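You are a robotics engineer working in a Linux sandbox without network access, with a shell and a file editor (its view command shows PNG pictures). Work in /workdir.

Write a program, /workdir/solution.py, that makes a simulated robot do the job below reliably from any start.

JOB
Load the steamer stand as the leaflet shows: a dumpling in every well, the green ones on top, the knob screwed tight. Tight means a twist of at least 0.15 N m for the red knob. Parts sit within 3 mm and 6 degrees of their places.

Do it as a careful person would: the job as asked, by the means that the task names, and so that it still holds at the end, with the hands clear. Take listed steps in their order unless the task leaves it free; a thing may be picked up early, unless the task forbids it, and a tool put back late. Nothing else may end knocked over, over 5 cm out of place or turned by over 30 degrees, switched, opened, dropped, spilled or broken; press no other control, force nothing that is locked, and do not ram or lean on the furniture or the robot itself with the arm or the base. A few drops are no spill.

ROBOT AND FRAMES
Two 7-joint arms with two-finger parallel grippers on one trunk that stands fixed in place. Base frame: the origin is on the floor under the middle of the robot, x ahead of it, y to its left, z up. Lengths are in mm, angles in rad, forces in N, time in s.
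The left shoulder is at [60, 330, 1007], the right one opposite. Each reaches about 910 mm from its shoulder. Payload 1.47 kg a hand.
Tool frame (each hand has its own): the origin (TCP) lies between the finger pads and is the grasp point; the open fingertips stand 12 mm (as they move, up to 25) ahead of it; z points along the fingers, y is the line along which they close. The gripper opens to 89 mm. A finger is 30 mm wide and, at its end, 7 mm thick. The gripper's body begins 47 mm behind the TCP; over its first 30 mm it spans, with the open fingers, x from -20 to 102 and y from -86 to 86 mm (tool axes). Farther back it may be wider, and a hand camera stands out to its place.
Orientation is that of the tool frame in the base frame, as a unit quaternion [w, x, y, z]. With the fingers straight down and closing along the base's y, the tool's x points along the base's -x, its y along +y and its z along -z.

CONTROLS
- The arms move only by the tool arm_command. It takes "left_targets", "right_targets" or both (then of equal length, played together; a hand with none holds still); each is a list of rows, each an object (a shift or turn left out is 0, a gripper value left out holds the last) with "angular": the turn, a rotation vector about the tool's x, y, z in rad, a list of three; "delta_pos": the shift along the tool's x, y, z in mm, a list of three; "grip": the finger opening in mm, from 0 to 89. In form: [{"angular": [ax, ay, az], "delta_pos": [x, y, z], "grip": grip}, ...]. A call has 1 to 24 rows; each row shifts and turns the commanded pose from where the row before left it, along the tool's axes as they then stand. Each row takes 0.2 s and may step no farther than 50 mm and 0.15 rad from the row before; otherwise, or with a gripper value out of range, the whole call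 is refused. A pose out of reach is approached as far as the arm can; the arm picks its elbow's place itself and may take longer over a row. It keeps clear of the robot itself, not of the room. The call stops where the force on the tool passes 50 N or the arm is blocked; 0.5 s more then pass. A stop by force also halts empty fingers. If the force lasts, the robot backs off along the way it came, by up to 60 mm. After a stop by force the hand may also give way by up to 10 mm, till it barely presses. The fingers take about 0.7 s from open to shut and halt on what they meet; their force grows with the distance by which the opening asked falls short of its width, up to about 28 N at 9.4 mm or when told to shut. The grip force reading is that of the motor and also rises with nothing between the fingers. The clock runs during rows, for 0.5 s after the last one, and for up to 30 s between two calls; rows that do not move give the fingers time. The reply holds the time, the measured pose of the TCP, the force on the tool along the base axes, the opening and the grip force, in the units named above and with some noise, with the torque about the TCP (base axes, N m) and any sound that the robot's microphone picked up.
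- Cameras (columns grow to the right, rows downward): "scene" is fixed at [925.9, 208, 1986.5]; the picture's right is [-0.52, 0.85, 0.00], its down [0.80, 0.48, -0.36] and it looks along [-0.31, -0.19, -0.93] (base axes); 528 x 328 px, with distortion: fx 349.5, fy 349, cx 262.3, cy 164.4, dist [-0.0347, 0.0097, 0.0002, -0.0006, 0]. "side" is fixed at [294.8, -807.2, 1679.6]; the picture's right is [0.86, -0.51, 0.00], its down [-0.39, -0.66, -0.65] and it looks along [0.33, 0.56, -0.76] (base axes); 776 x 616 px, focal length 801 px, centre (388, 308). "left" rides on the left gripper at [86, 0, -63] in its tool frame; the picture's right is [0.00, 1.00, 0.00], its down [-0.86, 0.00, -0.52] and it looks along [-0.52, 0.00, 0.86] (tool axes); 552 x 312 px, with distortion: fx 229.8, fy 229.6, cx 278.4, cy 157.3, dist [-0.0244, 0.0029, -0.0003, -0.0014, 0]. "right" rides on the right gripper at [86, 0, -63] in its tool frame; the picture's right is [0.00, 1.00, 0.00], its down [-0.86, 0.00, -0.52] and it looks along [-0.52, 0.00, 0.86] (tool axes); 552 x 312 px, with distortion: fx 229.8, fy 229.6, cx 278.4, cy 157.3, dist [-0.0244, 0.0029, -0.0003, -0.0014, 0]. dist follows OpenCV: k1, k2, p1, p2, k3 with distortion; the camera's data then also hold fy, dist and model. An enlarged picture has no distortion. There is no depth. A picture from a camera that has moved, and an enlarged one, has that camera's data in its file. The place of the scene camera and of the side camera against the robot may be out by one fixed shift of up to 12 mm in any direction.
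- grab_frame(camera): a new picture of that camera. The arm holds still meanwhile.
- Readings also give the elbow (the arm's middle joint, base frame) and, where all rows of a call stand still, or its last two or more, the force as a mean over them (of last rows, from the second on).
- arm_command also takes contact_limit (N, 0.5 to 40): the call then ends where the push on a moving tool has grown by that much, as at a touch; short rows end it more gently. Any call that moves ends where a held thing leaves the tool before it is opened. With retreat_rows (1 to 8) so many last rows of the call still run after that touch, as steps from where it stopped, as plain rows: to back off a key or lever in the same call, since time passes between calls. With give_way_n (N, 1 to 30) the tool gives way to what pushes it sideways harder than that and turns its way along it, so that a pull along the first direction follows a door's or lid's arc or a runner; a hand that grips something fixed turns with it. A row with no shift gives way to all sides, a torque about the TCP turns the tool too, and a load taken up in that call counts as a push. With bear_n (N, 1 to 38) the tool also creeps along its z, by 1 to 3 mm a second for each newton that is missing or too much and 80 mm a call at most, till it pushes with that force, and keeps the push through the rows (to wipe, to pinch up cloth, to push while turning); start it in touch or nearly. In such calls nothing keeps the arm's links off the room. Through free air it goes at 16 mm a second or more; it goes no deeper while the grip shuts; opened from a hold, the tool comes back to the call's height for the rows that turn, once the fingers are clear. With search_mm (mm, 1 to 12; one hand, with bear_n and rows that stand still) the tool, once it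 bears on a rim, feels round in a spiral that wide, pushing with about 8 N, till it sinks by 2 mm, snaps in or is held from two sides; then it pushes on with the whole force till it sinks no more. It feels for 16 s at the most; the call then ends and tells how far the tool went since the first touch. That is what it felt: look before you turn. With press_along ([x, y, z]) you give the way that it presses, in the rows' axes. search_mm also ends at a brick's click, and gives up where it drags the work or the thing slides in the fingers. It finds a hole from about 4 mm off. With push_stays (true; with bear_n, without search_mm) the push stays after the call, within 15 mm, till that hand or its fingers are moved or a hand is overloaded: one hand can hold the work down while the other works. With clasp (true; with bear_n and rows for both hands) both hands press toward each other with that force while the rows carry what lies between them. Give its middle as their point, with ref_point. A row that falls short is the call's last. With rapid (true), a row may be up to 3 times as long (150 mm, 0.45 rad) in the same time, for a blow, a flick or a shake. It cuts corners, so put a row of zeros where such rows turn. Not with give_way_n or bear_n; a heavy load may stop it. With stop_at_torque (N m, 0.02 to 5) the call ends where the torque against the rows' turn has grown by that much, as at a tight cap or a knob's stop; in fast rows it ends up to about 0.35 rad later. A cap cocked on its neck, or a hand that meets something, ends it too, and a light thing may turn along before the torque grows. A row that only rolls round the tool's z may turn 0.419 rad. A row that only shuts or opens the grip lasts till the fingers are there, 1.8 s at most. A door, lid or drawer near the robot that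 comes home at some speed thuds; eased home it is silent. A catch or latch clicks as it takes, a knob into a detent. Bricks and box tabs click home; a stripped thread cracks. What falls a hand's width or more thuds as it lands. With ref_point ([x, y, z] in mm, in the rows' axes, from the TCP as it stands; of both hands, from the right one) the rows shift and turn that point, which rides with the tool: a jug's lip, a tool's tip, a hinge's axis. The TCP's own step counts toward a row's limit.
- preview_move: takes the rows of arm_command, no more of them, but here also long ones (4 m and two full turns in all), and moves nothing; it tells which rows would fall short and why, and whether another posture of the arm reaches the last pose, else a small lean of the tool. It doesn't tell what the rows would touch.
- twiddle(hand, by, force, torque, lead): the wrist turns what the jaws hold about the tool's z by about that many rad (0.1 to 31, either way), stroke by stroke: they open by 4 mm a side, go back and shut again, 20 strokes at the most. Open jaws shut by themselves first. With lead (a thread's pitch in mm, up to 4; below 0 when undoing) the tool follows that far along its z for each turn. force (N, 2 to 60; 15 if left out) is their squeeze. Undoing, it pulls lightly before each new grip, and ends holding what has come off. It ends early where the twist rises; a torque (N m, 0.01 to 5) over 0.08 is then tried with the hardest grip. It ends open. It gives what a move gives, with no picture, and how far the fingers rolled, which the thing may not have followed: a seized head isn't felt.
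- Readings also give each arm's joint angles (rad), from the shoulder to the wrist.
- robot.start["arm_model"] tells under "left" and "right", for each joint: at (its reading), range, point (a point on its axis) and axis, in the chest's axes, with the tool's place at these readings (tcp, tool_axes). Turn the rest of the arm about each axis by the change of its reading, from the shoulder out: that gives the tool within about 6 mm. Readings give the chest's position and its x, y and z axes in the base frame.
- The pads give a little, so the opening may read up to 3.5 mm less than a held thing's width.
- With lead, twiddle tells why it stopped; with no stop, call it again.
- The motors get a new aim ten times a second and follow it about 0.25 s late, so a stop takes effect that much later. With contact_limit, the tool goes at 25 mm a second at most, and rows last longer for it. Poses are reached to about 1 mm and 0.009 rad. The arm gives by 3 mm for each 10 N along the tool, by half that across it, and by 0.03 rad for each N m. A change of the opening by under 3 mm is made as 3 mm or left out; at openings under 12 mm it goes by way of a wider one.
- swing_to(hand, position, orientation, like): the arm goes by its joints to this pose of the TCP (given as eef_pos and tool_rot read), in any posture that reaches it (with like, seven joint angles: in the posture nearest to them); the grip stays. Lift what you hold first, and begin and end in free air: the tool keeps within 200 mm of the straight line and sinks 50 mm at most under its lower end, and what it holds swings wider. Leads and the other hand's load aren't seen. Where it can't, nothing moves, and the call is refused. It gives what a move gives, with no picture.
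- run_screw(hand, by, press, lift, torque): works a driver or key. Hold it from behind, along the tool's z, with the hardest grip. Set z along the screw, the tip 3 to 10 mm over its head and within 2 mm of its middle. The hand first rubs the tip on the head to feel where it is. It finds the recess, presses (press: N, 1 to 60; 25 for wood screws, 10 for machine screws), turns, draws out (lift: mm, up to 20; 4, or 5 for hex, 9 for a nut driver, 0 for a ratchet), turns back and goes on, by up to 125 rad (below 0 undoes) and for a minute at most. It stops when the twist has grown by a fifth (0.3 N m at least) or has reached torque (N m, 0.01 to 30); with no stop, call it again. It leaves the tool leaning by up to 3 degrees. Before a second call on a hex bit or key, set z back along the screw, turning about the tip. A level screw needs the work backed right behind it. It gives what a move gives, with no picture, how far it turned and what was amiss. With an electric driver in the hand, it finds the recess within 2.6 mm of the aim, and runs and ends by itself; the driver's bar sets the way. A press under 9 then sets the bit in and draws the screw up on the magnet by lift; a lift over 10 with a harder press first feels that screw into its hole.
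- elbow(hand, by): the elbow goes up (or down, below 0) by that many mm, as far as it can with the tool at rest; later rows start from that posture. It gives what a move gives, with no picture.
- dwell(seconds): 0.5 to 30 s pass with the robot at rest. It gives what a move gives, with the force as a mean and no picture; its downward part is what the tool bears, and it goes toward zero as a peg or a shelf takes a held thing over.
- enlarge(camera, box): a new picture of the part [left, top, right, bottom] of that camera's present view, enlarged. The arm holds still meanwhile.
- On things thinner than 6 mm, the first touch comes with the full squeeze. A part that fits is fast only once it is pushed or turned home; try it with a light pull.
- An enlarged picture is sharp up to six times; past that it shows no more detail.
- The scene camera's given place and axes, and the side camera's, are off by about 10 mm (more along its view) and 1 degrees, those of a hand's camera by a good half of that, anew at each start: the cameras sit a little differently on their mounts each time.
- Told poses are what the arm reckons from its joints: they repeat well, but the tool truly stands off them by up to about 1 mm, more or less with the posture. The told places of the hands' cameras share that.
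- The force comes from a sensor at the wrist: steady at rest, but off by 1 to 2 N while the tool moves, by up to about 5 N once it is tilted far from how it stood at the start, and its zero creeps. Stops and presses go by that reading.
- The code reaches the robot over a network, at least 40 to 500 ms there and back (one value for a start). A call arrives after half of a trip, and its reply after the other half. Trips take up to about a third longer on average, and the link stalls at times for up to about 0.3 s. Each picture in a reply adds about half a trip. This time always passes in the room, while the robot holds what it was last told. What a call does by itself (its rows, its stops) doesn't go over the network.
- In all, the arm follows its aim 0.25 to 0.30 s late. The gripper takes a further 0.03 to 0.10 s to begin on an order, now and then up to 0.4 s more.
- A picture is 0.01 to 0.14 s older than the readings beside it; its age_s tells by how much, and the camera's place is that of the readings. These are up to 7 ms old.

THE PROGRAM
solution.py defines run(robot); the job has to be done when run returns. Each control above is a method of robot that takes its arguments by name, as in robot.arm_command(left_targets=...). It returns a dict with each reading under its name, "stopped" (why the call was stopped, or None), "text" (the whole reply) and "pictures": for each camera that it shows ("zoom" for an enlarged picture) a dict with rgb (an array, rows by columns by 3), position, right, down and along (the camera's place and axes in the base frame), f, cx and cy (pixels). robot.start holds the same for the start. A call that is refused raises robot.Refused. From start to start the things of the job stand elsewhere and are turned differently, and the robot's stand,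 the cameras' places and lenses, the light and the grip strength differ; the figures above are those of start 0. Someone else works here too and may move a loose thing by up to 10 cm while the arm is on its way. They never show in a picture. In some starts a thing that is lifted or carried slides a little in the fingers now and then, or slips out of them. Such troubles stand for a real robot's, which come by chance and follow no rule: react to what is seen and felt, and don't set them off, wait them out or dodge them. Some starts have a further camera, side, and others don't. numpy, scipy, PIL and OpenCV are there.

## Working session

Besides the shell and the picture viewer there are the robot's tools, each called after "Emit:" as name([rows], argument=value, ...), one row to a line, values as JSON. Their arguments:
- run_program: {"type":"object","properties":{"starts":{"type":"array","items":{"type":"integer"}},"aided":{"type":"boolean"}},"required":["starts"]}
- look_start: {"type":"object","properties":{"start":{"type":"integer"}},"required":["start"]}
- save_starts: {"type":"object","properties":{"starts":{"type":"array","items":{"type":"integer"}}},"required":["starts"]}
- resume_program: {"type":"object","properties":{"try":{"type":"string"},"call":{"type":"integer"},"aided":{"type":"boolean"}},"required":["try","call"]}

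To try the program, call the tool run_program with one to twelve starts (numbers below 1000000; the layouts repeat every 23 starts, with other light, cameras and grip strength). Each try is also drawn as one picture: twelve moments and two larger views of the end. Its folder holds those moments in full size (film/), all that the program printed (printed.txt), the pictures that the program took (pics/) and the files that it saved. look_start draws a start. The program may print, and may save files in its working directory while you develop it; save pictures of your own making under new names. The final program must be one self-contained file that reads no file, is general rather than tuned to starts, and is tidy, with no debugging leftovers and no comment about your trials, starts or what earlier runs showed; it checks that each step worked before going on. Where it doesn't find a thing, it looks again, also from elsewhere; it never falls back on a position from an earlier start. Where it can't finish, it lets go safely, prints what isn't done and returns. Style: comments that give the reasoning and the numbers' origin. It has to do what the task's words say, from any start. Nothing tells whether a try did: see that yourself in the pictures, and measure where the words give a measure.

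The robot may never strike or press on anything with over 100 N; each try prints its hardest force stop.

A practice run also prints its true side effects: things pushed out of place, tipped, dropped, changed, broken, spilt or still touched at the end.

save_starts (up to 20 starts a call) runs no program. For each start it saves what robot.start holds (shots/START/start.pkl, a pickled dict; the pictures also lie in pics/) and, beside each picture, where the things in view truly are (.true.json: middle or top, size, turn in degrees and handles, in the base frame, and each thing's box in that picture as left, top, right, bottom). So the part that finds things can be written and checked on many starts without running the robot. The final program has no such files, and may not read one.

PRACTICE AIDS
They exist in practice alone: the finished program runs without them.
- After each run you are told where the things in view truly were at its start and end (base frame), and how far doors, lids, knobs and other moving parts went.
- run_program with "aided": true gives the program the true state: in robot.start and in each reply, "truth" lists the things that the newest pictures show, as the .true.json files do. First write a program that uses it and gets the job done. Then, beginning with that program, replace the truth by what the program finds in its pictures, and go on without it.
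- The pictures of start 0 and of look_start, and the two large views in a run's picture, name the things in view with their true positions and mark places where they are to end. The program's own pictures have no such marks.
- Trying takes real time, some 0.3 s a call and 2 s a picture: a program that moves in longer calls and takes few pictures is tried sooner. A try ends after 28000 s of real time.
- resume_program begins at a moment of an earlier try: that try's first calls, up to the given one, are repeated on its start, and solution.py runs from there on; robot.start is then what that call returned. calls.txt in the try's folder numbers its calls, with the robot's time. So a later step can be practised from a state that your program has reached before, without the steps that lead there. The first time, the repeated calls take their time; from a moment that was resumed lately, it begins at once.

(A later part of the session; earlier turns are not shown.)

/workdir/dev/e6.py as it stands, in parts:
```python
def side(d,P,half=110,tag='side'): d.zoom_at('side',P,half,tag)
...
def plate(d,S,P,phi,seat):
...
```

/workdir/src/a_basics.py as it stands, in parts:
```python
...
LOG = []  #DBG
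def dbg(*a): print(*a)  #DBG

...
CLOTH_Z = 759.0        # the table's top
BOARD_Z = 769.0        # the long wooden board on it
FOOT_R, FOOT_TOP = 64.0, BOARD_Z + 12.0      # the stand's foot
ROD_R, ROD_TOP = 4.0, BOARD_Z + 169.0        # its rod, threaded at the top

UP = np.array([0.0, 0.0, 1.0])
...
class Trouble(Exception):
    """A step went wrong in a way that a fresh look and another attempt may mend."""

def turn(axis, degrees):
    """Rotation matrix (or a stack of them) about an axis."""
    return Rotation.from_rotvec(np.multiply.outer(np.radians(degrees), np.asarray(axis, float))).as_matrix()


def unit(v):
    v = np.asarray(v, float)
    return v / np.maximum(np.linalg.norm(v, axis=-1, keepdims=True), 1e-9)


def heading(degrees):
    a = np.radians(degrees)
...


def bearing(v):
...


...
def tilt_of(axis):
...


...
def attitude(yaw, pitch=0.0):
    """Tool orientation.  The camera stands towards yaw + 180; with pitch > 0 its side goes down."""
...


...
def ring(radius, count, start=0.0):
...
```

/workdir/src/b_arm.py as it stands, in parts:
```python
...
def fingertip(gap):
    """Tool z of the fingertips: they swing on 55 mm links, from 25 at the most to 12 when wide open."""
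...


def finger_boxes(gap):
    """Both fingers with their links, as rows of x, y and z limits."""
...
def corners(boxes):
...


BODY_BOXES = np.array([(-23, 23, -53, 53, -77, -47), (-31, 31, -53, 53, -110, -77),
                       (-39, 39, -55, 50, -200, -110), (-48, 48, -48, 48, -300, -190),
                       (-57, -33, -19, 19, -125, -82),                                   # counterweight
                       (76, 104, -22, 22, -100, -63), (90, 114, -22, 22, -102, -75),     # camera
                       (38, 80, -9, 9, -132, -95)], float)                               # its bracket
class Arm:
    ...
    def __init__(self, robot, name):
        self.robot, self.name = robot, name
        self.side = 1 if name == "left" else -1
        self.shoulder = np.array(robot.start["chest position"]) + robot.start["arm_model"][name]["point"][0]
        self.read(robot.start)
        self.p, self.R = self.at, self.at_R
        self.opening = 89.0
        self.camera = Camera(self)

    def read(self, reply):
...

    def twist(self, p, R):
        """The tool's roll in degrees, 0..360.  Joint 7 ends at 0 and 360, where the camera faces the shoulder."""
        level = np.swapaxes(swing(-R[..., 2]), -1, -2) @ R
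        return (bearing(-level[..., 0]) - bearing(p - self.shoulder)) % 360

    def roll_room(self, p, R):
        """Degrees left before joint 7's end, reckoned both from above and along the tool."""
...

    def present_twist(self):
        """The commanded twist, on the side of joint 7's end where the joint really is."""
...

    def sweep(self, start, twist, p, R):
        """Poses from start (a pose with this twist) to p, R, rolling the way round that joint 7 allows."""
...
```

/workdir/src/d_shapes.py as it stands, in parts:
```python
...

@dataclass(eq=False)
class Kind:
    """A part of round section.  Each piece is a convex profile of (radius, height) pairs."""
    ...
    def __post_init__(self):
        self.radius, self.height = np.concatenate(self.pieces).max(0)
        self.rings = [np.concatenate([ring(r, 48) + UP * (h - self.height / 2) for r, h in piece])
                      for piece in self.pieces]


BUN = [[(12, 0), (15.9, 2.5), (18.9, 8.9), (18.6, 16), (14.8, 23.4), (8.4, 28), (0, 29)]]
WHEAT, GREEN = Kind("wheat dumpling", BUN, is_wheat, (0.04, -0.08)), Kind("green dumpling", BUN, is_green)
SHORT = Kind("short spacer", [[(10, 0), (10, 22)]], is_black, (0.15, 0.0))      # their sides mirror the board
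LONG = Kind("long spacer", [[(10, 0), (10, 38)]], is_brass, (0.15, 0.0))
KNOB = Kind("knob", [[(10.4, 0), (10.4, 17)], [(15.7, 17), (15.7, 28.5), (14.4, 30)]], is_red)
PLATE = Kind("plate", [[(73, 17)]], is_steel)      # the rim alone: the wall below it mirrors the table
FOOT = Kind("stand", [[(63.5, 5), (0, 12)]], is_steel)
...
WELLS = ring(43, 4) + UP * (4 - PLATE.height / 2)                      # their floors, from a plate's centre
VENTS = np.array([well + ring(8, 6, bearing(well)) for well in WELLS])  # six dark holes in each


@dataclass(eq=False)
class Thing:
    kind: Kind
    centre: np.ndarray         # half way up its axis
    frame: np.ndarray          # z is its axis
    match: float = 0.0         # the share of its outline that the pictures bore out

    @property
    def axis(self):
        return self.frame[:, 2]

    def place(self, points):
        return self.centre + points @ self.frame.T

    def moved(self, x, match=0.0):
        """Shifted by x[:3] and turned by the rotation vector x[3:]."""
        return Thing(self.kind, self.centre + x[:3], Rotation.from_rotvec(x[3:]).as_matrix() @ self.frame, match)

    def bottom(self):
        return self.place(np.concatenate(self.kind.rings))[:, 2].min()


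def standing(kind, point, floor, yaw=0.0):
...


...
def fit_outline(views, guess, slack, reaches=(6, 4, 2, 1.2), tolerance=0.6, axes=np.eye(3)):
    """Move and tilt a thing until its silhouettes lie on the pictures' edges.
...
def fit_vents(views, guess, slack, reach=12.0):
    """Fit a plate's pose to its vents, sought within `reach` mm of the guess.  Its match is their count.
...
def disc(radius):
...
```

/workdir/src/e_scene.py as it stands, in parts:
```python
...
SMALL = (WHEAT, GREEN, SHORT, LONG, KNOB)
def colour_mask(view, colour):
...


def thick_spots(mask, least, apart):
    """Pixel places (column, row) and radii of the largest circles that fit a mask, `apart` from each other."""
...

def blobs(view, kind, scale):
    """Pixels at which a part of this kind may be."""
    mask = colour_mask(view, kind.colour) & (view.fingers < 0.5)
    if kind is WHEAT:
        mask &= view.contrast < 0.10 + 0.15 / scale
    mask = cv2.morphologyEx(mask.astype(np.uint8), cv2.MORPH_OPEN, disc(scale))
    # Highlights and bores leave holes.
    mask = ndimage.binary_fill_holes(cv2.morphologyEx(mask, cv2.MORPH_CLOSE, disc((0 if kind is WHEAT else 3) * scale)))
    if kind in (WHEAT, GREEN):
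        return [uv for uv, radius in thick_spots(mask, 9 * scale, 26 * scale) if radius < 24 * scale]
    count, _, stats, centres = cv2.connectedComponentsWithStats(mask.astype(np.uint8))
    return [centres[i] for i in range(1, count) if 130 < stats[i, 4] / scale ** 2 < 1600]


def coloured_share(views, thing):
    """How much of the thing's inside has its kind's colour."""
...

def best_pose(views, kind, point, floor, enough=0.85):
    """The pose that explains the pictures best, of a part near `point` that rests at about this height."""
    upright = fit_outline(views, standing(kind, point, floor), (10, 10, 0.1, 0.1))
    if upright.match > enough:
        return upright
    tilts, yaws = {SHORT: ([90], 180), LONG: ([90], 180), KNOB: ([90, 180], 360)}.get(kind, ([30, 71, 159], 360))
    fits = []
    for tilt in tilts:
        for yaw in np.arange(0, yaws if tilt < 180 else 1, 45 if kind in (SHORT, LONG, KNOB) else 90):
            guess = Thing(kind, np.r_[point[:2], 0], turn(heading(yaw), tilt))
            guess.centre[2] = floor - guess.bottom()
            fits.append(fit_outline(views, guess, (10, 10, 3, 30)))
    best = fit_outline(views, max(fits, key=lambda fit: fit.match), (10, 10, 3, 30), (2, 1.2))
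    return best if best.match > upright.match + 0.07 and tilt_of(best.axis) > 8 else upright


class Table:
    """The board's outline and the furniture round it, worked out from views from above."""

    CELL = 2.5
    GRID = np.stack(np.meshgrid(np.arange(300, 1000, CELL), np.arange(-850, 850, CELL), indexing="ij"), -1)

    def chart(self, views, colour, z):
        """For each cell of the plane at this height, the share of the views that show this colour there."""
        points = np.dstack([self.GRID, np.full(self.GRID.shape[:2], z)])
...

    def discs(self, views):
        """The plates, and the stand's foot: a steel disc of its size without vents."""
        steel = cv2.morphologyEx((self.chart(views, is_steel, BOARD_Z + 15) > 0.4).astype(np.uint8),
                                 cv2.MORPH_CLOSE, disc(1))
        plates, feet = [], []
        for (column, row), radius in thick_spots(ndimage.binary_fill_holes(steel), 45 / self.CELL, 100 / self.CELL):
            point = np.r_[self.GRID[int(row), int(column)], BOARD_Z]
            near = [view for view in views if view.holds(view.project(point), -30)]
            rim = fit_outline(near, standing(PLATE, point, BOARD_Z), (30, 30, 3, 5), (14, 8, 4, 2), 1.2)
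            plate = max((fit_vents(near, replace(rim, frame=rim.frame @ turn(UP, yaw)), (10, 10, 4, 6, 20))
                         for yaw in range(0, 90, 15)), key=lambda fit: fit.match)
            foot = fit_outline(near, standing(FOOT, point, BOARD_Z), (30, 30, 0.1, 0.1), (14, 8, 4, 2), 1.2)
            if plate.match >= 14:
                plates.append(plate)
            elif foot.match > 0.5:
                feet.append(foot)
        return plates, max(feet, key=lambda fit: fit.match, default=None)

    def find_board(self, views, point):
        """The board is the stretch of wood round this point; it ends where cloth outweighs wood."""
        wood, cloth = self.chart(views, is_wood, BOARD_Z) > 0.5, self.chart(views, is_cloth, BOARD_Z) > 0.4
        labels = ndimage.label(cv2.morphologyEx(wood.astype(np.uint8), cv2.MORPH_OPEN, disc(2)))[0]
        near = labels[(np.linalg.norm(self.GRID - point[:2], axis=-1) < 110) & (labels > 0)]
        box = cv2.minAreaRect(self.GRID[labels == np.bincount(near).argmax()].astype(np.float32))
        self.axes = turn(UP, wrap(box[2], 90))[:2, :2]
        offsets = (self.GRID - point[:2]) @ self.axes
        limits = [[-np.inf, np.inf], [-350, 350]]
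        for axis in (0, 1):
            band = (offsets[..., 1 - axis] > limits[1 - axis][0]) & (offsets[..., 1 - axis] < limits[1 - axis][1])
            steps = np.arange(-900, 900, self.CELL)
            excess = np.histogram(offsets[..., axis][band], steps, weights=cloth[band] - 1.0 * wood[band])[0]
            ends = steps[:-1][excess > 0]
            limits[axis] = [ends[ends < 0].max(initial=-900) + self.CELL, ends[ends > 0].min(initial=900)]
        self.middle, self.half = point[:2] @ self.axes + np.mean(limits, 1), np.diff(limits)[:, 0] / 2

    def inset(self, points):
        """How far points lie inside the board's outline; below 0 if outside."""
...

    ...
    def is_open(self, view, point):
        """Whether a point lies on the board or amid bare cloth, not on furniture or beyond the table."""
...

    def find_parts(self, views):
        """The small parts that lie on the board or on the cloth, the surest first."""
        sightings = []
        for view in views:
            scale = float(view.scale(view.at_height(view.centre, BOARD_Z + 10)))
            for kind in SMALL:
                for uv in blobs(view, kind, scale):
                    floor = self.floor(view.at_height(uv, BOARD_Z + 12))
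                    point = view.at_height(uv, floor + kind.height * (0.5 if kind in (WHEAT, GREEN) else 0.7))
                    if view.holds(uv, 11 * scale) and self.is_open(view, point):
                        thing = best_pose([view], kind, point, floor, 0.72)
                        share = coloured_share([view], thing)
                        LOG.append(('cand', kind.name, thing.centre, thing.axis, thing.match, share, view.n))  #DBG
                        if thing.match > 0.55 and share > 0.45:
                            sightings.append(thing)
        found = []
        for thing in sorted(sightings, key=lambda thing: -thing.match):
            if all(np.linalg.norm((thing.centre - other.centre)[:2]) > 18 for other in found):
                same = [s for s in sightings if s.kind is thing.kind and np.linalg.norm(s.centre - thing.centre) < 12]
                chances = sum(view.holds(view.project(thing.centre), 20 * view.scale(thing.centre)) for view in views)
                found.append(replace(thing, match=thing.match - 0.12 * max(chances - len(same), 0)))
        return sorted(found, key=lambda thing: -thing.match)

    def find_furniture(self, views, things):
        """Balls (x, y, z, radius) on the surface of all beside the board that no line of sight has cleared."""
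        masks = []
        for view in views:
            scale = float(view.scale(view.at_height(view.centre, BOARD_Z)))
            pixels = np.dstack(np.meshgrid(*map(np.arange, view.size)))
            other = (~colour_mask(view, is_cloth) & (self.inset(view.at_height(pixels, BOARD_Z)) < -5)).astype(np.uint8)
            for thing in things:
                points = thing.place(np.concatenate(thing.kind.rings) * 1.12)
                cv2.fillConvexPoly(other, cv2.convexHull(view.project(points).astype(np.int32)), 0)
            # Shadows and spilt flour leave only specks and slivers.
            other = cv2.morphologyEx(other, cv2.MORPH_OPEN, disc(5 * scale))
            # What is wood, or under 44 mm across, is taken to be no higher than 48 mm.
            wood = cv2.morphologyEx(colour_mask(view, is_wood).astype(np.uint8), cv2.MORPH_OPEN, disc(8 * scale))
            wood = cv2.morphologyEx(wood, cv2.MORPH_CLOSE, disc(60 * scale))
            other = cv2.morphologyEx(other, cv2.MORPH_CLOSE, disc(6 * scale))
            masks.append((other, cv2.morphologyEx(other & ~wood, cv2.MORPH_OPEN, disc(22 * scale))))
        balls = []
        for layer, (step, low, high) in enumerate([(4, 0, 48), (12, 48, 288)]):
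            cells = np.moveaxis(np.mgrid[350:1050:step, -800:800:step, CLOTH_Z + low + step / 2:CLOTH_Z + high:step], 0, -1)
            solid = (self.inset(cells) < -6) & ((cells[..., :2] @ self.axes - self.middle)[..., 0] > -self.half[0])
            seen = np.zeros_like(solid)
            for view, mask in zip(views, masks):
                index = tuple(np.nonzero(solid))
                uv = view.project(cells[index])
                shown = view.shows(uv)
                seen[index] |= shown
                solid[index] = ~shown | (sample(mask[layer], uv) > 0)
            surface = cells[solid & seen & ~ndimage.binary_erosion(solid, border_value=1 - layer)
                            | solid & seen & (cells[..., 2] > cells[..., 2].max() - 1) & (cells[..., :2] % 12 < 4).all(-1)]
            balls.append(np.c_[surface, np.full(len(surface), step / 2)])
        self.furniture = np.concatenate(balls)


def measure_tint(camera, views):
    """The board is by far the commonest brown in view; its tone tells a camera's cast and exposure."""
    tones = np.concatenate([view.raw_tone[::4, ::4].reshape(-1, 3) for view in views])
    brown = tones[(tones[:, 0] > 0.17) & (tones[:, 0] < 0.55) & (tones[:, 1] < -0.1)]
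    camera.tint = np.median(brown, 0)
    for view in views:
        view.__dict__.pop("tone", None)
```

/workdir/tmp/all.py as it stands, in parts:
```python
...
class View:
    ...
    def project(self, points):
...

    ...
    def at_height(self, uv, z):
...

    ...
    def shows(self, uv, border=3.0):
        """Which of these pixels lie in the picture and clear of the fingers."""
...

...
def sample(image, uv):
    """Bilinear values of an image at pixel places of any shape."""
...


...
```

View /workdir/tmp/m1.png

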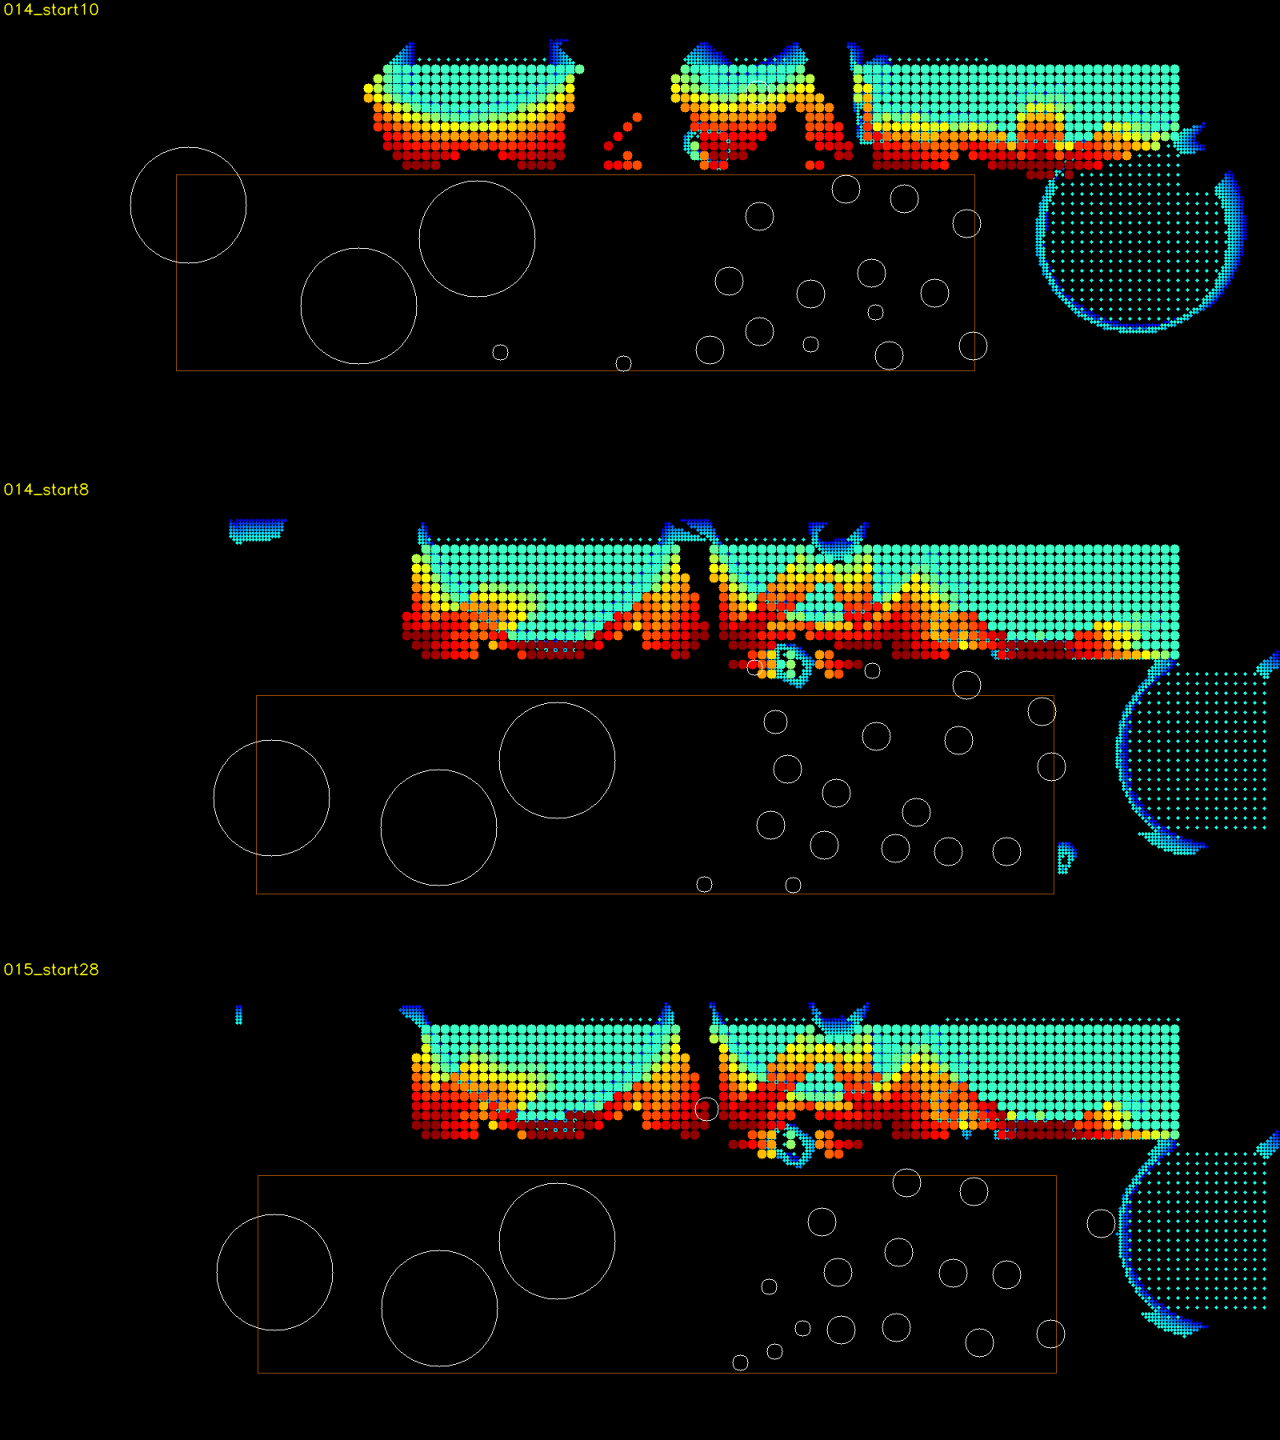

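```bash
cd /workdir && python3 - <<'E'
s=open('src/a_basics.py').read()
s=s.replace('''FOOT_R, FOOT_TOP = 64.0, BOARD_Z + 12.0      # the stand's foot
ROD_R, ROD_TOP = 4.0, BOARD_Z + 169.0        # its rod, threaded at the top
''','''ROD_TOP = BOARD_Z + 169.0      # the stand's rod, threaded at the top
HUB = 7.5              # a plate's thickness at its hub, where it lies between two spacers
''')
s=s.replace('''def turn(axis''','''class Lost(Trouble):
    """Something is not where it was last seen."""


def turn(axis''')
open('src/a_basics.py','w').write(s)

s=open('src/d_shapes.py').read()
s=s.replace('''                      for piece in self.pieces]
''','''                      for piece in self.pieces]
        self.shell = np.concatenate([lathe([(0, piece[0][1]), *piece, (0, piece[-1][1])])
                                     for piece in self.pieces]) - UP * self.height / 2
''')
s=s.replace('''@dataclass(eq=False)
class Kind:''','''def lathe(profile, spacing=6.0):
    """Points about this far apart on the surface that a profile sweeps round the z axis."""
    steps = [np.linspace(a, b, math.ceil(math.dist(a, b) / spacing), endpoint=False) for a, b in zip(profile, profile[1:])]
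    return np.concatenate([ring(r, max(round(2 * math.pi * r / spacing), 1)) + UP * h
                           for r, h in [*np.concatenate(steps), profile[-1]]])


@dataclass(eq=False)
class Kind:''')
s=s.replace('''# six dark holes in each
''','''# six dark holes in each
PLATE.shell = np.concatenate([lathe([(71, 0), (73.5, 17), (70, 17), (69, 5)]), lathe([(11, HUB), (6, HUB)]),
                              *(well + UP * PLATE.height / 2 + ring(21, 22) + UP * 4 for well in WELLS)]) - UP * PLATE.height / 2
FOOT.shell = np.concatenate([lathe([(64, 5), (10, 12)], 8), lathe([(4.2, 12), (4.2, 169)], 5)]) - UP * FOOT.height / 2
''')
s=s.replace('''bore out

    @property''','''bore out
    sure: bool = False         # whether it is known which way up it lies

    @property''')
s=s.replace('''    def moved(self, x, match=0.0):''','''    def carried(self, p, R):
        """Where it is in the base frame, if it is given in a frame of this pose."""
        return replace(self, centre=p + R @ self.centre, frame=R @ self.frame)

    def seen_from(self, p, R):
        return self.carried(-R.T @ p, R.T)

    def moved(self, x, match=0.0):''')
s=s.replace("return Thing(self.kind, self.centre + x[:3], Rotation.from_rotvec(x[3:]).as_matrix() @ self.frame, match)","return replace(self, centre=self.centre + x[:3], frame=Rotation.from_rotvec(x[3:]).as_matrix() @ self.frame, match=match)")
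s=s.replace("self.place(np.concatenate(self.kind.rings))[:, 2].min()","self.place(self.kind.shell)[:, 2].min()")
open('src/d_shapes.py','w').write(s)

s=open('src/e_scene.py').read()
a=s.index("def best_pose("); b=s.index("class Table:")
s=s[:a]+'''def best_pose(views, kind, point, floors, enough):
    """The pose that explains the pictures best, of a part near `point` that rests at one of these heights."""
    def each(thing, slack):      # views from different postures disagree by a millimetre, so each may shift it
        fits = [fit_outline([view], thing, slack, (2, 1.2)) for view in views]
        return replace(thing, match=np.mean([fit.match for fit in fits]))

    def resting(frame, floor):
        guess = Thing(kind, point * [1, 1, 0], frame)
        return replace(guess, centre=guess.centre + UP * (floor - guess.bottom()))

    upright = max((each(fit_outline(views, resting(np.eye(3), floor), (10, 10, 0.1, 0.1), (9, 6, 4, 2)), (1, 1, 0.3, 0.1))
                   for floor in floors), key=lambda fit: fit.match)
    upright.frame = np.eye(3)
    if upright.match > enough:
        return upright
    starts = ([(90, yaw) for yaw in range(0, 180, 45)] if kind in (SHORT, LONG) else
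              [(90, yaw) for yaw in range(0, 360, 45)] + [(180, 0)] if kind is KNOB else
              [(tilt, yaw) for tilt in (30, 71, 159) for yaw in range(0, 360, 90 // min(len(views), 2))])
    fits = [fit_outline(views, resting(turn(heading(yaw), tilt), min(floors)), (10, 10, 3, 30), (9, 6, 4, 2, 1.2))
            for tilt, yaw in starts]
    fits = [each(fit_outline(views, fit, (10, 10, 3, 30), (2, 1.2)), (1, 1, 1, 0.1))
            for fit in sorted(fits, key=lambda fit: -fit.match)[:4]]
    best = max(fits, key=lambda fit: fit.match)
    if len(views) > 1: dbg('     poses', round(upright.match, 2), [(round(f.match, 2), round(tilt_of(f.axis)), round(bearing(f.axis)), round(f.bottom(), 1)) for f in fits])  #DBG
    return best if best.match > upright.match + 0.05 and tilt_of(best.axis) > 10 else upright


'''+s[b:]
a=s.index("    def discs("); b=s.index("        labels = ndimage.label(cv2")
s=s[:a]+'''    def discs(self, views, kind, floor):
        """Steel discs of this kind's size that rest at this height, each with the views that show it."""
        steel = (self.chart(views, is_steel, floor + kind.height) > 0.4).astype(np.uint8)
        steel = ndimage.binary_fill_holes(cv2.morphologyEx(steel, cv2.MORPH_CLOSE, disc(2)))
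        found = []
        for (column, row), _ in thick_spots(steel, 40 / self.CELL, 100 / self.CELL):
            guess = standing(kind, self.GRID[int(row), int(column)], floor)
            near = [view for view in views if view.holds(view.project(guess.centre), -30)]
            found.append((fit_outline(near, guess, (30, 30, 0.3, 2), (20, 14, 8, 4, 2), 1.5), near))
        return sorted(found, key=lambda pair: -pair[0].match)

    def find_plates(self, views):
        """The plates that lie on the table: discs with vents."""
        plates = [max((fit_vents(near, replace(rim, frame=rim.frame @ turn(UP, yaw)), (10, 10, 4, 6, 20))
                       for yaw in range(0, 90, 15)), key=lambda fit: fit.match)
                  for rim, near in self.discs(views, PLATE, BOARD_Z)]
        return [replace(plate, sure=True) for plate in plates if plate.match >= 14 and plate.centre[2] < BOARD_Z + 25]

    def find_board(self, views):
        """The board is the broadest stretch of wood before the robot; it ends where cloth outweighs wood."""
        wood, cloth = self.chart(views, is_wood, BOARD_Z) > 0.5, self.chart(views, is_cloth, BOARD_Z) > 0.4
        ahead = abs(self.GRID[0, :, 1]) < 350
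        point = np.array([self.GRID[ndimage.uniform_filter1d(wood[:, ahead].mean(1), 90, mode="constant").argmax(), 0, 0], 0])
'''+s[b:]
a=s.index("    def find_parts("); b=s.index("        found = []\n        for thing in sorted(sightings")
s=s[:a]+'''    def floors(self, point):
        """What a part at this place may rest on: near the board's edge, either."""
        return sorted({float(self.floor(point, -20)), float(self.floor(point, 20))})

    def find_parts(self, views, tier=None):
        """The small parts on the board, on the cloth and on the stand's top plate, the surest first."""
        sightings = []
        for view in views:
            scale = float(view.scale(view.at_height(view.centre, BOARD_Z + 10)))
            for kind in SMALL:
                for uv in blobs(view, kind, scale, 1.6 if tier else 1.0):
                    floors = self.floors(view.at_height(uv, BOARD_Z + 12))
                    if tier and np.linalg.norm(view.at_height(uv, tier.centre[2] + 10) - tier.centre) < PLATE.radius:
                        floors = [tier.place(WELLS[0])[2]]
                    point = view.at_height(uv, floors[-1] + kind.height * (0.5 if kind in (WHEAT, GREEN) else 0.7))
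                    if view.holds(uv, 11 * scale) and (floors[0] > BOARD_Z or self.is_open(view, point)):
                        thing = best_pose([view], kind, point, floors, 0.72)
                        share = coloured_share([view], thing)
                        LOG.append(('cand', kind.name, thing.centre, thing.axis, thing.match, share, view.n))  #DBG
                        if thing.match > 0.55 and share > 0.45:
                            sightings.append(thing)
'''+s[b:]
s=s.replace("def blobs(view, kind, scale):\n    \"\"\"Pixels at which a part of this kind may be.\"\"\"","def blobs(view, kind, scale, nearer):\n    \"\"\"Pixels at which a part of this kind may be, at this scale or up to so many times nearer.\"\"\"")
s=s.replace("if radius < 24 * scale]","if radius < 24 * scale * nearer]").replace("/ scale ** 2 < 1600]","/ scale ** 2 < 1600 * nearer ** 2]")
s=s.replace("np.linalg.norm(s.centre - thing.centre) < 12]","np.linalg.norm(s.centre - thing.centre) < 16]")
a=s.index("    def find_furniture("); b=s.index("def measure_tint")
s=s[:a]+'''    def find_furniture(self, views, things):
        """Points on all beside the board that no line of sight to bare cloth, or to a part, has cleared."""
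        masks = []
        for view in views:
            scale = float(view.scale(view.at_height(view.centre, BOARD_Z)))
            pixels = np.dstack(np.meshgrid(*map(np.arange, view.size)))
            other = (~colour_mask(view, is_cloth) & (self.inset(view.at_height(pixels, BOARD_Z)) < -5)).astype(np.uint8)
            for thing in things:
                cv2.fillConvexPoly(other, cv2.convexHull(view.project(thing.place(thing.kind.shell * 1.1)).astype(np.int32)), 0)
            other = cv2.morphologyEx(other, cv2.MORPH_OPEN, disc(5 * scale))       # shadows leave slivers only
            count, labels, stats, _ = cv2.connectedComponentsWithStats(other)
            white = np.bincount(labels.ravel(), (colour_mask(view, is_steel) | colour_mask(view, is_wheat)).ravel())
            flour = (stats[:, 4] < 2500 * scale ** 2) & (white > 0.6 * stats[:, 4])
            other[flour[labels]] = 0
            masks.append(cv2.morphologyEx(other, cv2.MORPH_CLOSE, disc(4 * scale)))
        points = []
        for step, low, high in (4, 0, 48), (10, 48, 248):       # finely where the fingers go
            cells = np.moveaxis(np.mgrid[350:1050:step, -800:800:step, low + step / 2:high:step], 0, -1) + UP * CLOTH_Z
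            solid = (self.inset(cells) < -6) & ((cells[..., :2] @ self.axes - self.middle)[..., 0] > -self.half[0])
            seen = np.zeros_like(solid)
            for view, mask in zip(views, masks):
                index = np.nonzero(solid)
                uv = view.project(cells[index])
                shown = view.shows(uv)
                seen[index] |= shown
                solid[index] = ~shown | (sample(mask, uv) > 0)
            points.append(cells[solid & seen & ~ndimage.binary_erosion(solid, border_value=1)])
        edge = np.concatenate([np.linspace(a, b, 200) for a, b in zip([(-1, -1), (-1, 1), (1, 1), (1, -1)],
                                                                     [(-1, 1), (1, 1), (1, -1), (-1, -1)])])
        self.furniture = np.concatenate(points)
        self.rim = np.c_[(self.middle + edge * self.half) @ self.axes.T, np.full(len(edge), BOARD_Z - 3)]


'''+s[b:]
open('src/e_scene.py','w').write(s)
E
cat > src/f_plan.py <<'E'
# ----------------------------------------------------------------------------------------------
# Choosing how to hold a part and how to get there
# ----------------------------------------------------------------------------------------------
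@dataclass
class Grip:
    top: float          # height above the part's foot up to which its sides are parallel enough to hold
    bites: tuple        # how far below that the fingertips may reach
    width: float        # the gap that reads while it is held
    closed: float       # the opening to ask for
    opening: float      # the opening that passes it


# A dumpling dents from 7 N on; an opening of 33 mm squeezes it with about 3 N.
GRIPS = {WHEAT: Grip(16, (8, 6), 34, 33, 46), GREEN: Grip(16, (8, 6), 34, 33, 46),
         SHORT: Grip(22, (12, 9, 6), 18, 0, 28), LONG: Grip(38, (15, 10, 6), 18, 0, 28),
         KNOB: Grip(28.5, (12, 8), 29.5, 0, 40), PLATE: Grip(17, (12,), 6, 0, 14)}
ROOMY = 6.0        # clearance beyond which more is no better: three times the error of eye and arm together
BACK = 70.0        # how far short of its goal the hand halts to look


@dataclass(eq=False)
class Hold:
    """A way to hold a part: the fingers close across its axis and lean by `pitch` against it."""
    pitch: float
    height: float       # where the fingertips cross the axis, above the part's centre
    spot: tuple         # that place in the tool frame
    cost: float

    def poses(self, centres, frames):
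        R = frames @ attitude(0, self.pitch)
        return centres + self.height * frames[..., 2] - R @ self.spot, R


def holds_for(kind):
    """The holds worth trying, the plainest and firmest first."""
    grip = GRIPS[kind]
    tip = fingertip(grip.width)
    if kind is PLATE:       # by the rim, on either side of the hand
        return [Hold(0, grip.top - grip.bites[0] - kind.height / 2, (0, side * 72, tip), 0) for side in (1, -1)]
    holds = []
    for pitch in (0, 10, -10, 20, -20, 28, -28, 34, -36, 40, -44, -52, -60):
        for bite in grip.bites:
            for x in (0, 5, -5, 10, -10):
                # The pad touches along the axis, from the fingertip to the part's top or the pad's side.
                length = min(bite, (14 - x * np.sign(pitch)) / max(abs(math.sin(math.radians(pitch))), 0.01))
                if length >= 5:
                    cost = abs(pitch) / 25 + (x / 10) ** 2 + 2 * (1 - length / grip.bites[0])
                    holds.append(Hold(pitch, grip.top - bite - kind.height / 2, (x, 0, tip), cost))
    return sorted(holds, key=lambda hold: hold.cost)


HOLDS = {kind: holds_for(kind) for kind in GRIPS}


def hand_boxes(gap):
    return np.concatenate([finger_boxes(gap), BODY_BOXES])


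class Room:
    """Answers how much room an arm has in given poses."""

    def __init__(self, table, things):
        self.table = table
        self.points = np.concatenate([table.furniture, table.rim] + [t.place(t.kind.shell) for t in things]).astype(np.float32)

    def clearance(self, arm, ps, Rs, boxes, enough=ROOMY):
        """For each pose, the least distance from these boxes to anything, up to `enough`."""
        tips = ps[:, None] + corners(boxes).reshape(-1, 3) @ np.swapaxes(Rs, 1, 2)
        # Heights are known better than outlines, so the table may come 3 mm closer.
        least = np.minimum((tips[..., 2] - self.table.floor(tips, 3)).min(1) + 3, enough)
        low, high = boxes[:, ::2].astype(np.float32), boxes[:, 1::2].astype(np.float32)
        for start in range(0, len(ps), 24):
            part = slice(start, start + 24)
            span = tips[part].reshape(-1, 3)
            points = self.points[((self.points > span.min(0) - enough) & (self.points < span.max(0) + enough)).all(1)]
            local = (points - ps[part, None].astype(np.float32)) @ Rs[part].astype(np.float32)
            pose, index = np.nonzero(((local > low.min(0) - enough) & (local < high.max(0) + enough)).all(2))
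            out = np.maximum(low - local[pose, index, None], local[pose, index, None] - high)
            distance = np.linalg.norm(np.maximum(out, 0), axis=2) + np.minimum(out.max(2), 0)
            np.minimum.at(least, start + pose, distance.min(1))
        # The wrist and the forearm that rises from it, as two balls.
        wrist = arm.wrist(ps, Rs)
        for centre in wrist, wrist + 110 * unit(unit((arm.shoulder - wrist) * [1, 1, 0]) + 0.6 * UP):
            least = np.minimum(least, self.tall.query(centre, distance_upper_bound=100)[0] - 68)
        return least

    @cached_property
    def tall(self):
        return cKDTree(self.points[self.points[:, 2] > BOARD_Z + 50])

    def rate(self, arm, ps, Rs, gap, ways, length, least):
        """Marks for working poses that are reached by a straight move of this length; -inf if unfit."""
        slack = np.minimum(arm.slack(ps, Rs), arm.slack(ps - length * ways, Rs))
        roll, wrist = arm.roll_room(ps, Rs), arm.wrist(ps, Rs)
        fit = (slack > 4) & (roll > 25) & (Rs[:, 2, 2] < -0.4) & arm.clear_of_trunk(wrist)
        room = np.full(len(ps), ROOMY)
        for back in np.r_[0, np.arange(12, length, 24), length]:
            if fit.any():
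                room[fit] = np.minimum(room[fit], self.clearance(arm, (ps - back * ways)[fit], Rs[fit], hand_boxes(gap)))
                fit &= room >= least
        return np.where(fit, room - ROOMY + np.minimum(slack / 40 - 1, 0) + np.minimum(roll / 70 - 1, 0), -np.inf)

    def route(self, arm, p, R, boxes):
        """Three legs to a pose (up, across and down), as low as leaves 12 mm of room on the way."""
        ends = self.clearance(arm, np.array([arm.p, p]), np.array([arm.R, R]), boxes, 12)
        best = (-np.inf, None)
        for level in np.arange(max(arm.p[2], p[2]), 1130, 25):
            for lean in 0, 1:      # straight up and down, or else along the fingers
                over = [q + (level - q[2]) * (r[:, 2] / r[2, 2] if lean else UP) for q, r in ((arm.p, arm.R), (p, R))]
                over = [arm.tucked(q, r) for q, r in zip(over, (arm.R, R))]
                ps, Rs = arm.sweep((over[0], arm.R), arm.present_twist(), over[1], R)
                legs = [(np.linspace(arm.p, over[0], 8), np.array([arm.R] * 8)), (arm.tucked(ps, Rs), Rs),
                        (np.linspace(over[1], p, 8), np.array([R] * 8))]
                # Close by either end, the room that is there has to do.
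                gone = [np.linalg.norm(ps - q, axis=1) for q in (arm.p, p)]
                needs = [min(ends[0], 5) - 1, np.minimum(np.minimum(*(e - 1 + d / 4 for e, d in zip(ends, gone))), 12),
                         min(ends[1], 5) - 1]
                spare = min((self.clearance(arm, *leg, boxes, 12) - need).min() for leg, need in zip(legs, needs))
                if spare >= 0:
                    return legs
                best = max(best, (spare, legs), key=lambda pair: pair[0])
        if best[0] < -8:
            raise Trouble("no free way for the hand")
        return best[1]


@dataclass(eq=False)
class Plan:
    arm: object
    thing: Thing
    pick: tuple         # the tool's pose at the part
    way: np.ndarray     # the direction in which it gets there
    goal: Thing         # the part as it is to be let go
    R: np.ndarray       # the tool's orientation there
    mark: float


def plan_move(arm, thing, room, goals, holds, least, rng, rise=BACK):
    """The best way for an arm to take a part to one of `goals`: (centres, frames, costs) of the part."""
    centres, frames, costs = goals
    gap = GRIPS[thing.kind].opening
    grasps = thing.frame @ turn(UP, np.arange(45, 360, 90) if thing.kind is PLATE else np.arange(0, 360, 15))
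    if thing.kind is not PLATE and tilt_of(thing.axis) > 10:       # so that some grasps close exactly level
        grasps = turn(UP, bearing(thing.axis)) @ turn((0, 1, 0), tilt_of(thing.axis)) @ turn(UP, np.arange(0, 360, 15))
    if thing.kind in (SHORT, LONG):                                 # either end may go up
        grasps = np.concatenate([grasps, grasps @ turn((1, 0, 0), 180)])
    best = None
    for hold in holds:
        if best and best.mark > -hold.cost - costs.min() - 0.4:
            break
        ps, Rs = hold.poses(thing.centre, grasps)
        ways = np.concatenate([np.tile(-UP, (len(ps), 1)), Rs[:, :, 2]])
        ps, Rs = np.concatenate([ps, ps]), np.concatenate([Rs, Rs])
        picks = room.rate(arm, ps, Rs, gap, ways, BACK, least) - 0.2 * (1 + ways[:, 2] > 0.01) + 0.1 * rng.random(len(ps))
        if picks.max() == -np.inf or best and best.mark > picks.max() - hold.cost - costs.min():
            continue
        qs, Qs = hold.poses(centres, frames)
        places = room.rate(arm, qs, Qs, gap, np.tile(-UP, (len(qs), 1)), rise, max(least, 2)) - costs
        # Among equals, the pair with the least turn of the wrist between them.
        marks = picks[:, None] + places - abs(arm.twist(ps, Rs)[:, None] - arm.twist(qs, Qs)) / 600 - hold.cost
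        i, j = np.unravel_index(marks.argmax(), marks.shape)
        if marks[i, j] > (best.mark if best else -np.inf):
            best = Plan(arm, thing, (ps[i], Rs[i]), ways[i], Thing(thing.kind, centres[j], frames[j]), Qs[j], marks[i, j])
            best.hold = hold  #DBG
    return best


E
python3 - <<'E'
s=open('/workdir/src/b_arm.py').read()
s=s.replace('''    def twist(self, p, R):''','''    def tucked(self, p, R):
        """These places, drawn in towards the shoulder where they are out of reach."""
        for _ in range(3):
            p = p + unit((self.shoulder - p) * [1, 1, 0]) * np.maximum(3 - self.slack(p, R), 0)[..., None]
        return p

    def clear_of_trunk(self, wrist):
        return (wrist[..., 0] > 230) & (np.linalg.norm(wrist - self.shoulder, axis=-1) > 270)

    def twist(self, p, R):''')
s=s.replace("        self.opening = 89.0\n","        self.opening = 89.0\n        self.held = None       # the part in the fingers, in the tool frame\n")
open('/workdir/src/b_arm.py','w').write(s)
E
grep -n "stopped\|left the\|leaves" runs/01[12]*/printed.txt | head; head -c 1500 runs/012_start0/calls.txt; cat dev/e7.py | head -70
```

```text
runs/012_start0/printed.txt:13:STOPPED stopped in row 15 (right hand): the force on the tool changed by as much as was asked; the commanded pose now lies on the row's line, as far along as the tool got
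runs/012_start0/printed.txt:31:STOPPED stopped in row 3 (left hand): the force on the tool changed by as much as was asked; the commanded pose now lies on the row's line, as far along as the tool got
runs/012_start0/printed.txt:34:STOPPED stopped in row 2 (left hand): the force on the tool changed by as much as was asked; the commanded pose now lies on the row's line, as far along as the tool got
1 2.2 s arm_command
2 4.0 s arm_command
3 5.6 s arm_command
4 6.7 s arm_command
5 7.8 s dwell
6 9.0 s arm_command
7 10.7 s arm_command
8 12.0 s arm_command
9 12.8 s arm_command
10 14.0 s dwell
11 14.0 s enlarge
12 16.2 s arm_command
13 17.3 s dwell
14 23.6 s arm_command
15 24.7 s dwell
16 24.8 s enlarge
17 25.8 s arm_command
18 26.8 s arm_command
19 28.3 s arm_command
20 30.3 s arm_command
21 32.0 s arm_command
22 33.8 s arm_command
23 35.2 s arm_command
24 36.3 s dwell
25 36.3 s enlarge
26 37.3 s arm_command
27 38.5 s arm_command
28 39.6 s dwell
29 39.6 s enlarge
30 41.4 s arm_command
31 43.4 s arm_command
32 44.1 s arm_command
33 45.2 s dwell
34 45.2 s enlarge
35 46.4 s arm_command
36 47.4 s dwell
37 48.5 s arm_command
38 49.6 s dwell
39 49.6 s enlarge
40 50.7 s arm_command
41 51.9 s arm_command
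42 52.6 s arm_command
43 55.0 s arm_command
44 55.0 s enlarge
45 56.0 s arm_command
46 57.8 s arm_command
47 59.1 s arm_command
48 60.1 s arm_command
49 61.7 s arm_command
50 63.5 s arm_command
51 64.9 s arm_command
52 65.9 s dwell
53 67.4 s arm_command
54 68.5 s dwell
55 69.5 s arm_command
56 71.2 s arm_command
57 71.2 s enlarge
58 73.8 s arm_command
59 75.8 s arm_command
60 77.4 s arm_command
61 78.7 s arm_command
62 80.2 s arm_command
63 82.0 s arm_command
64 86.7 s arm_command
65 91.3 s arm_command
66 92.7 s arm_command
67 93.7 s dwell
68 95.1 s arm_command
69 96.1 s dwell
70 97.1 s arm_command
71 98.8 s arm_command
72 99.1 s enlarge
73 103.8 s arm_command
74 108.6 s arm_commanddef look(d,h,P,dist,yaw=0,tilt=0,**k):
    R=att(yaw,tilt-31.1); a=R@[-.517,0,.856]
    d.go(h,np.array(P)-dist*a-R@[86,0,-63],R,step=49,ang=.149,settle=2,**k)
def fingers(d,h):
    d.zoom(h,[90,180,466,312],h+'_open'); d.zoom(h,[60,180,230,312],h+'_openL'); d.zoom(h,[326,180,496,312],h+'_openR')
    d.grip(h,0); d.zoom(h,[200,170,356,270],h+'_shut'); d.grip(h,89)
def run(robot):
    d=Dev(robot)
    T=robot.start['truth']; t0=time.time()
    S=np.array(T[0]['centre']); 
    F=np.array([S[0]-20,S[1]-300,769])
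    d.go('left',[400,400,1050],step=49)
    for yaw,tilt,dist in ((0,31,300),(0,31,170),(0,58,230),(-70,31,230),(-140,50,200),(-180,0,200),(-180,0,330)):
        look(d,'right',F,dist,yaw,tilt)
        d.zoom('right',[178,100,378,214],'cal')
    fingers(d,'right')
    for y in (-430,-180,70):
        look(d,'right',[610,y,769],350,-180,0 if y<0 else -8); d.zoom('right',[130,20,426,190],'surveyR'); d.frame('right','surveyRfull')
    look(d,'right',[500,-400,769],350,-180,0)
    P=np.array([t['centre'] for t in T if t['name']=='steamer plate'][1])
    for yaw,tilt,dist in ((0,31,300),(0,31,170),(0,55,230),(70,31,230),(140,50,200),(180,0,200),(180,0,330)):
        look(d,'left',P,dist,yaw,tilt)
        d.zoom_at('left',P,62,'plate')
    fingers(d,'left')
    for y in (530,280,30):
        look(d,'left',[610,y,769],350,180,0); d.zoom('left',[130,20,426,190],'surveyL'); d.frame('left','surveyLfull')
    d.save(); print('real',time.time()-t0,time.ctime())
```

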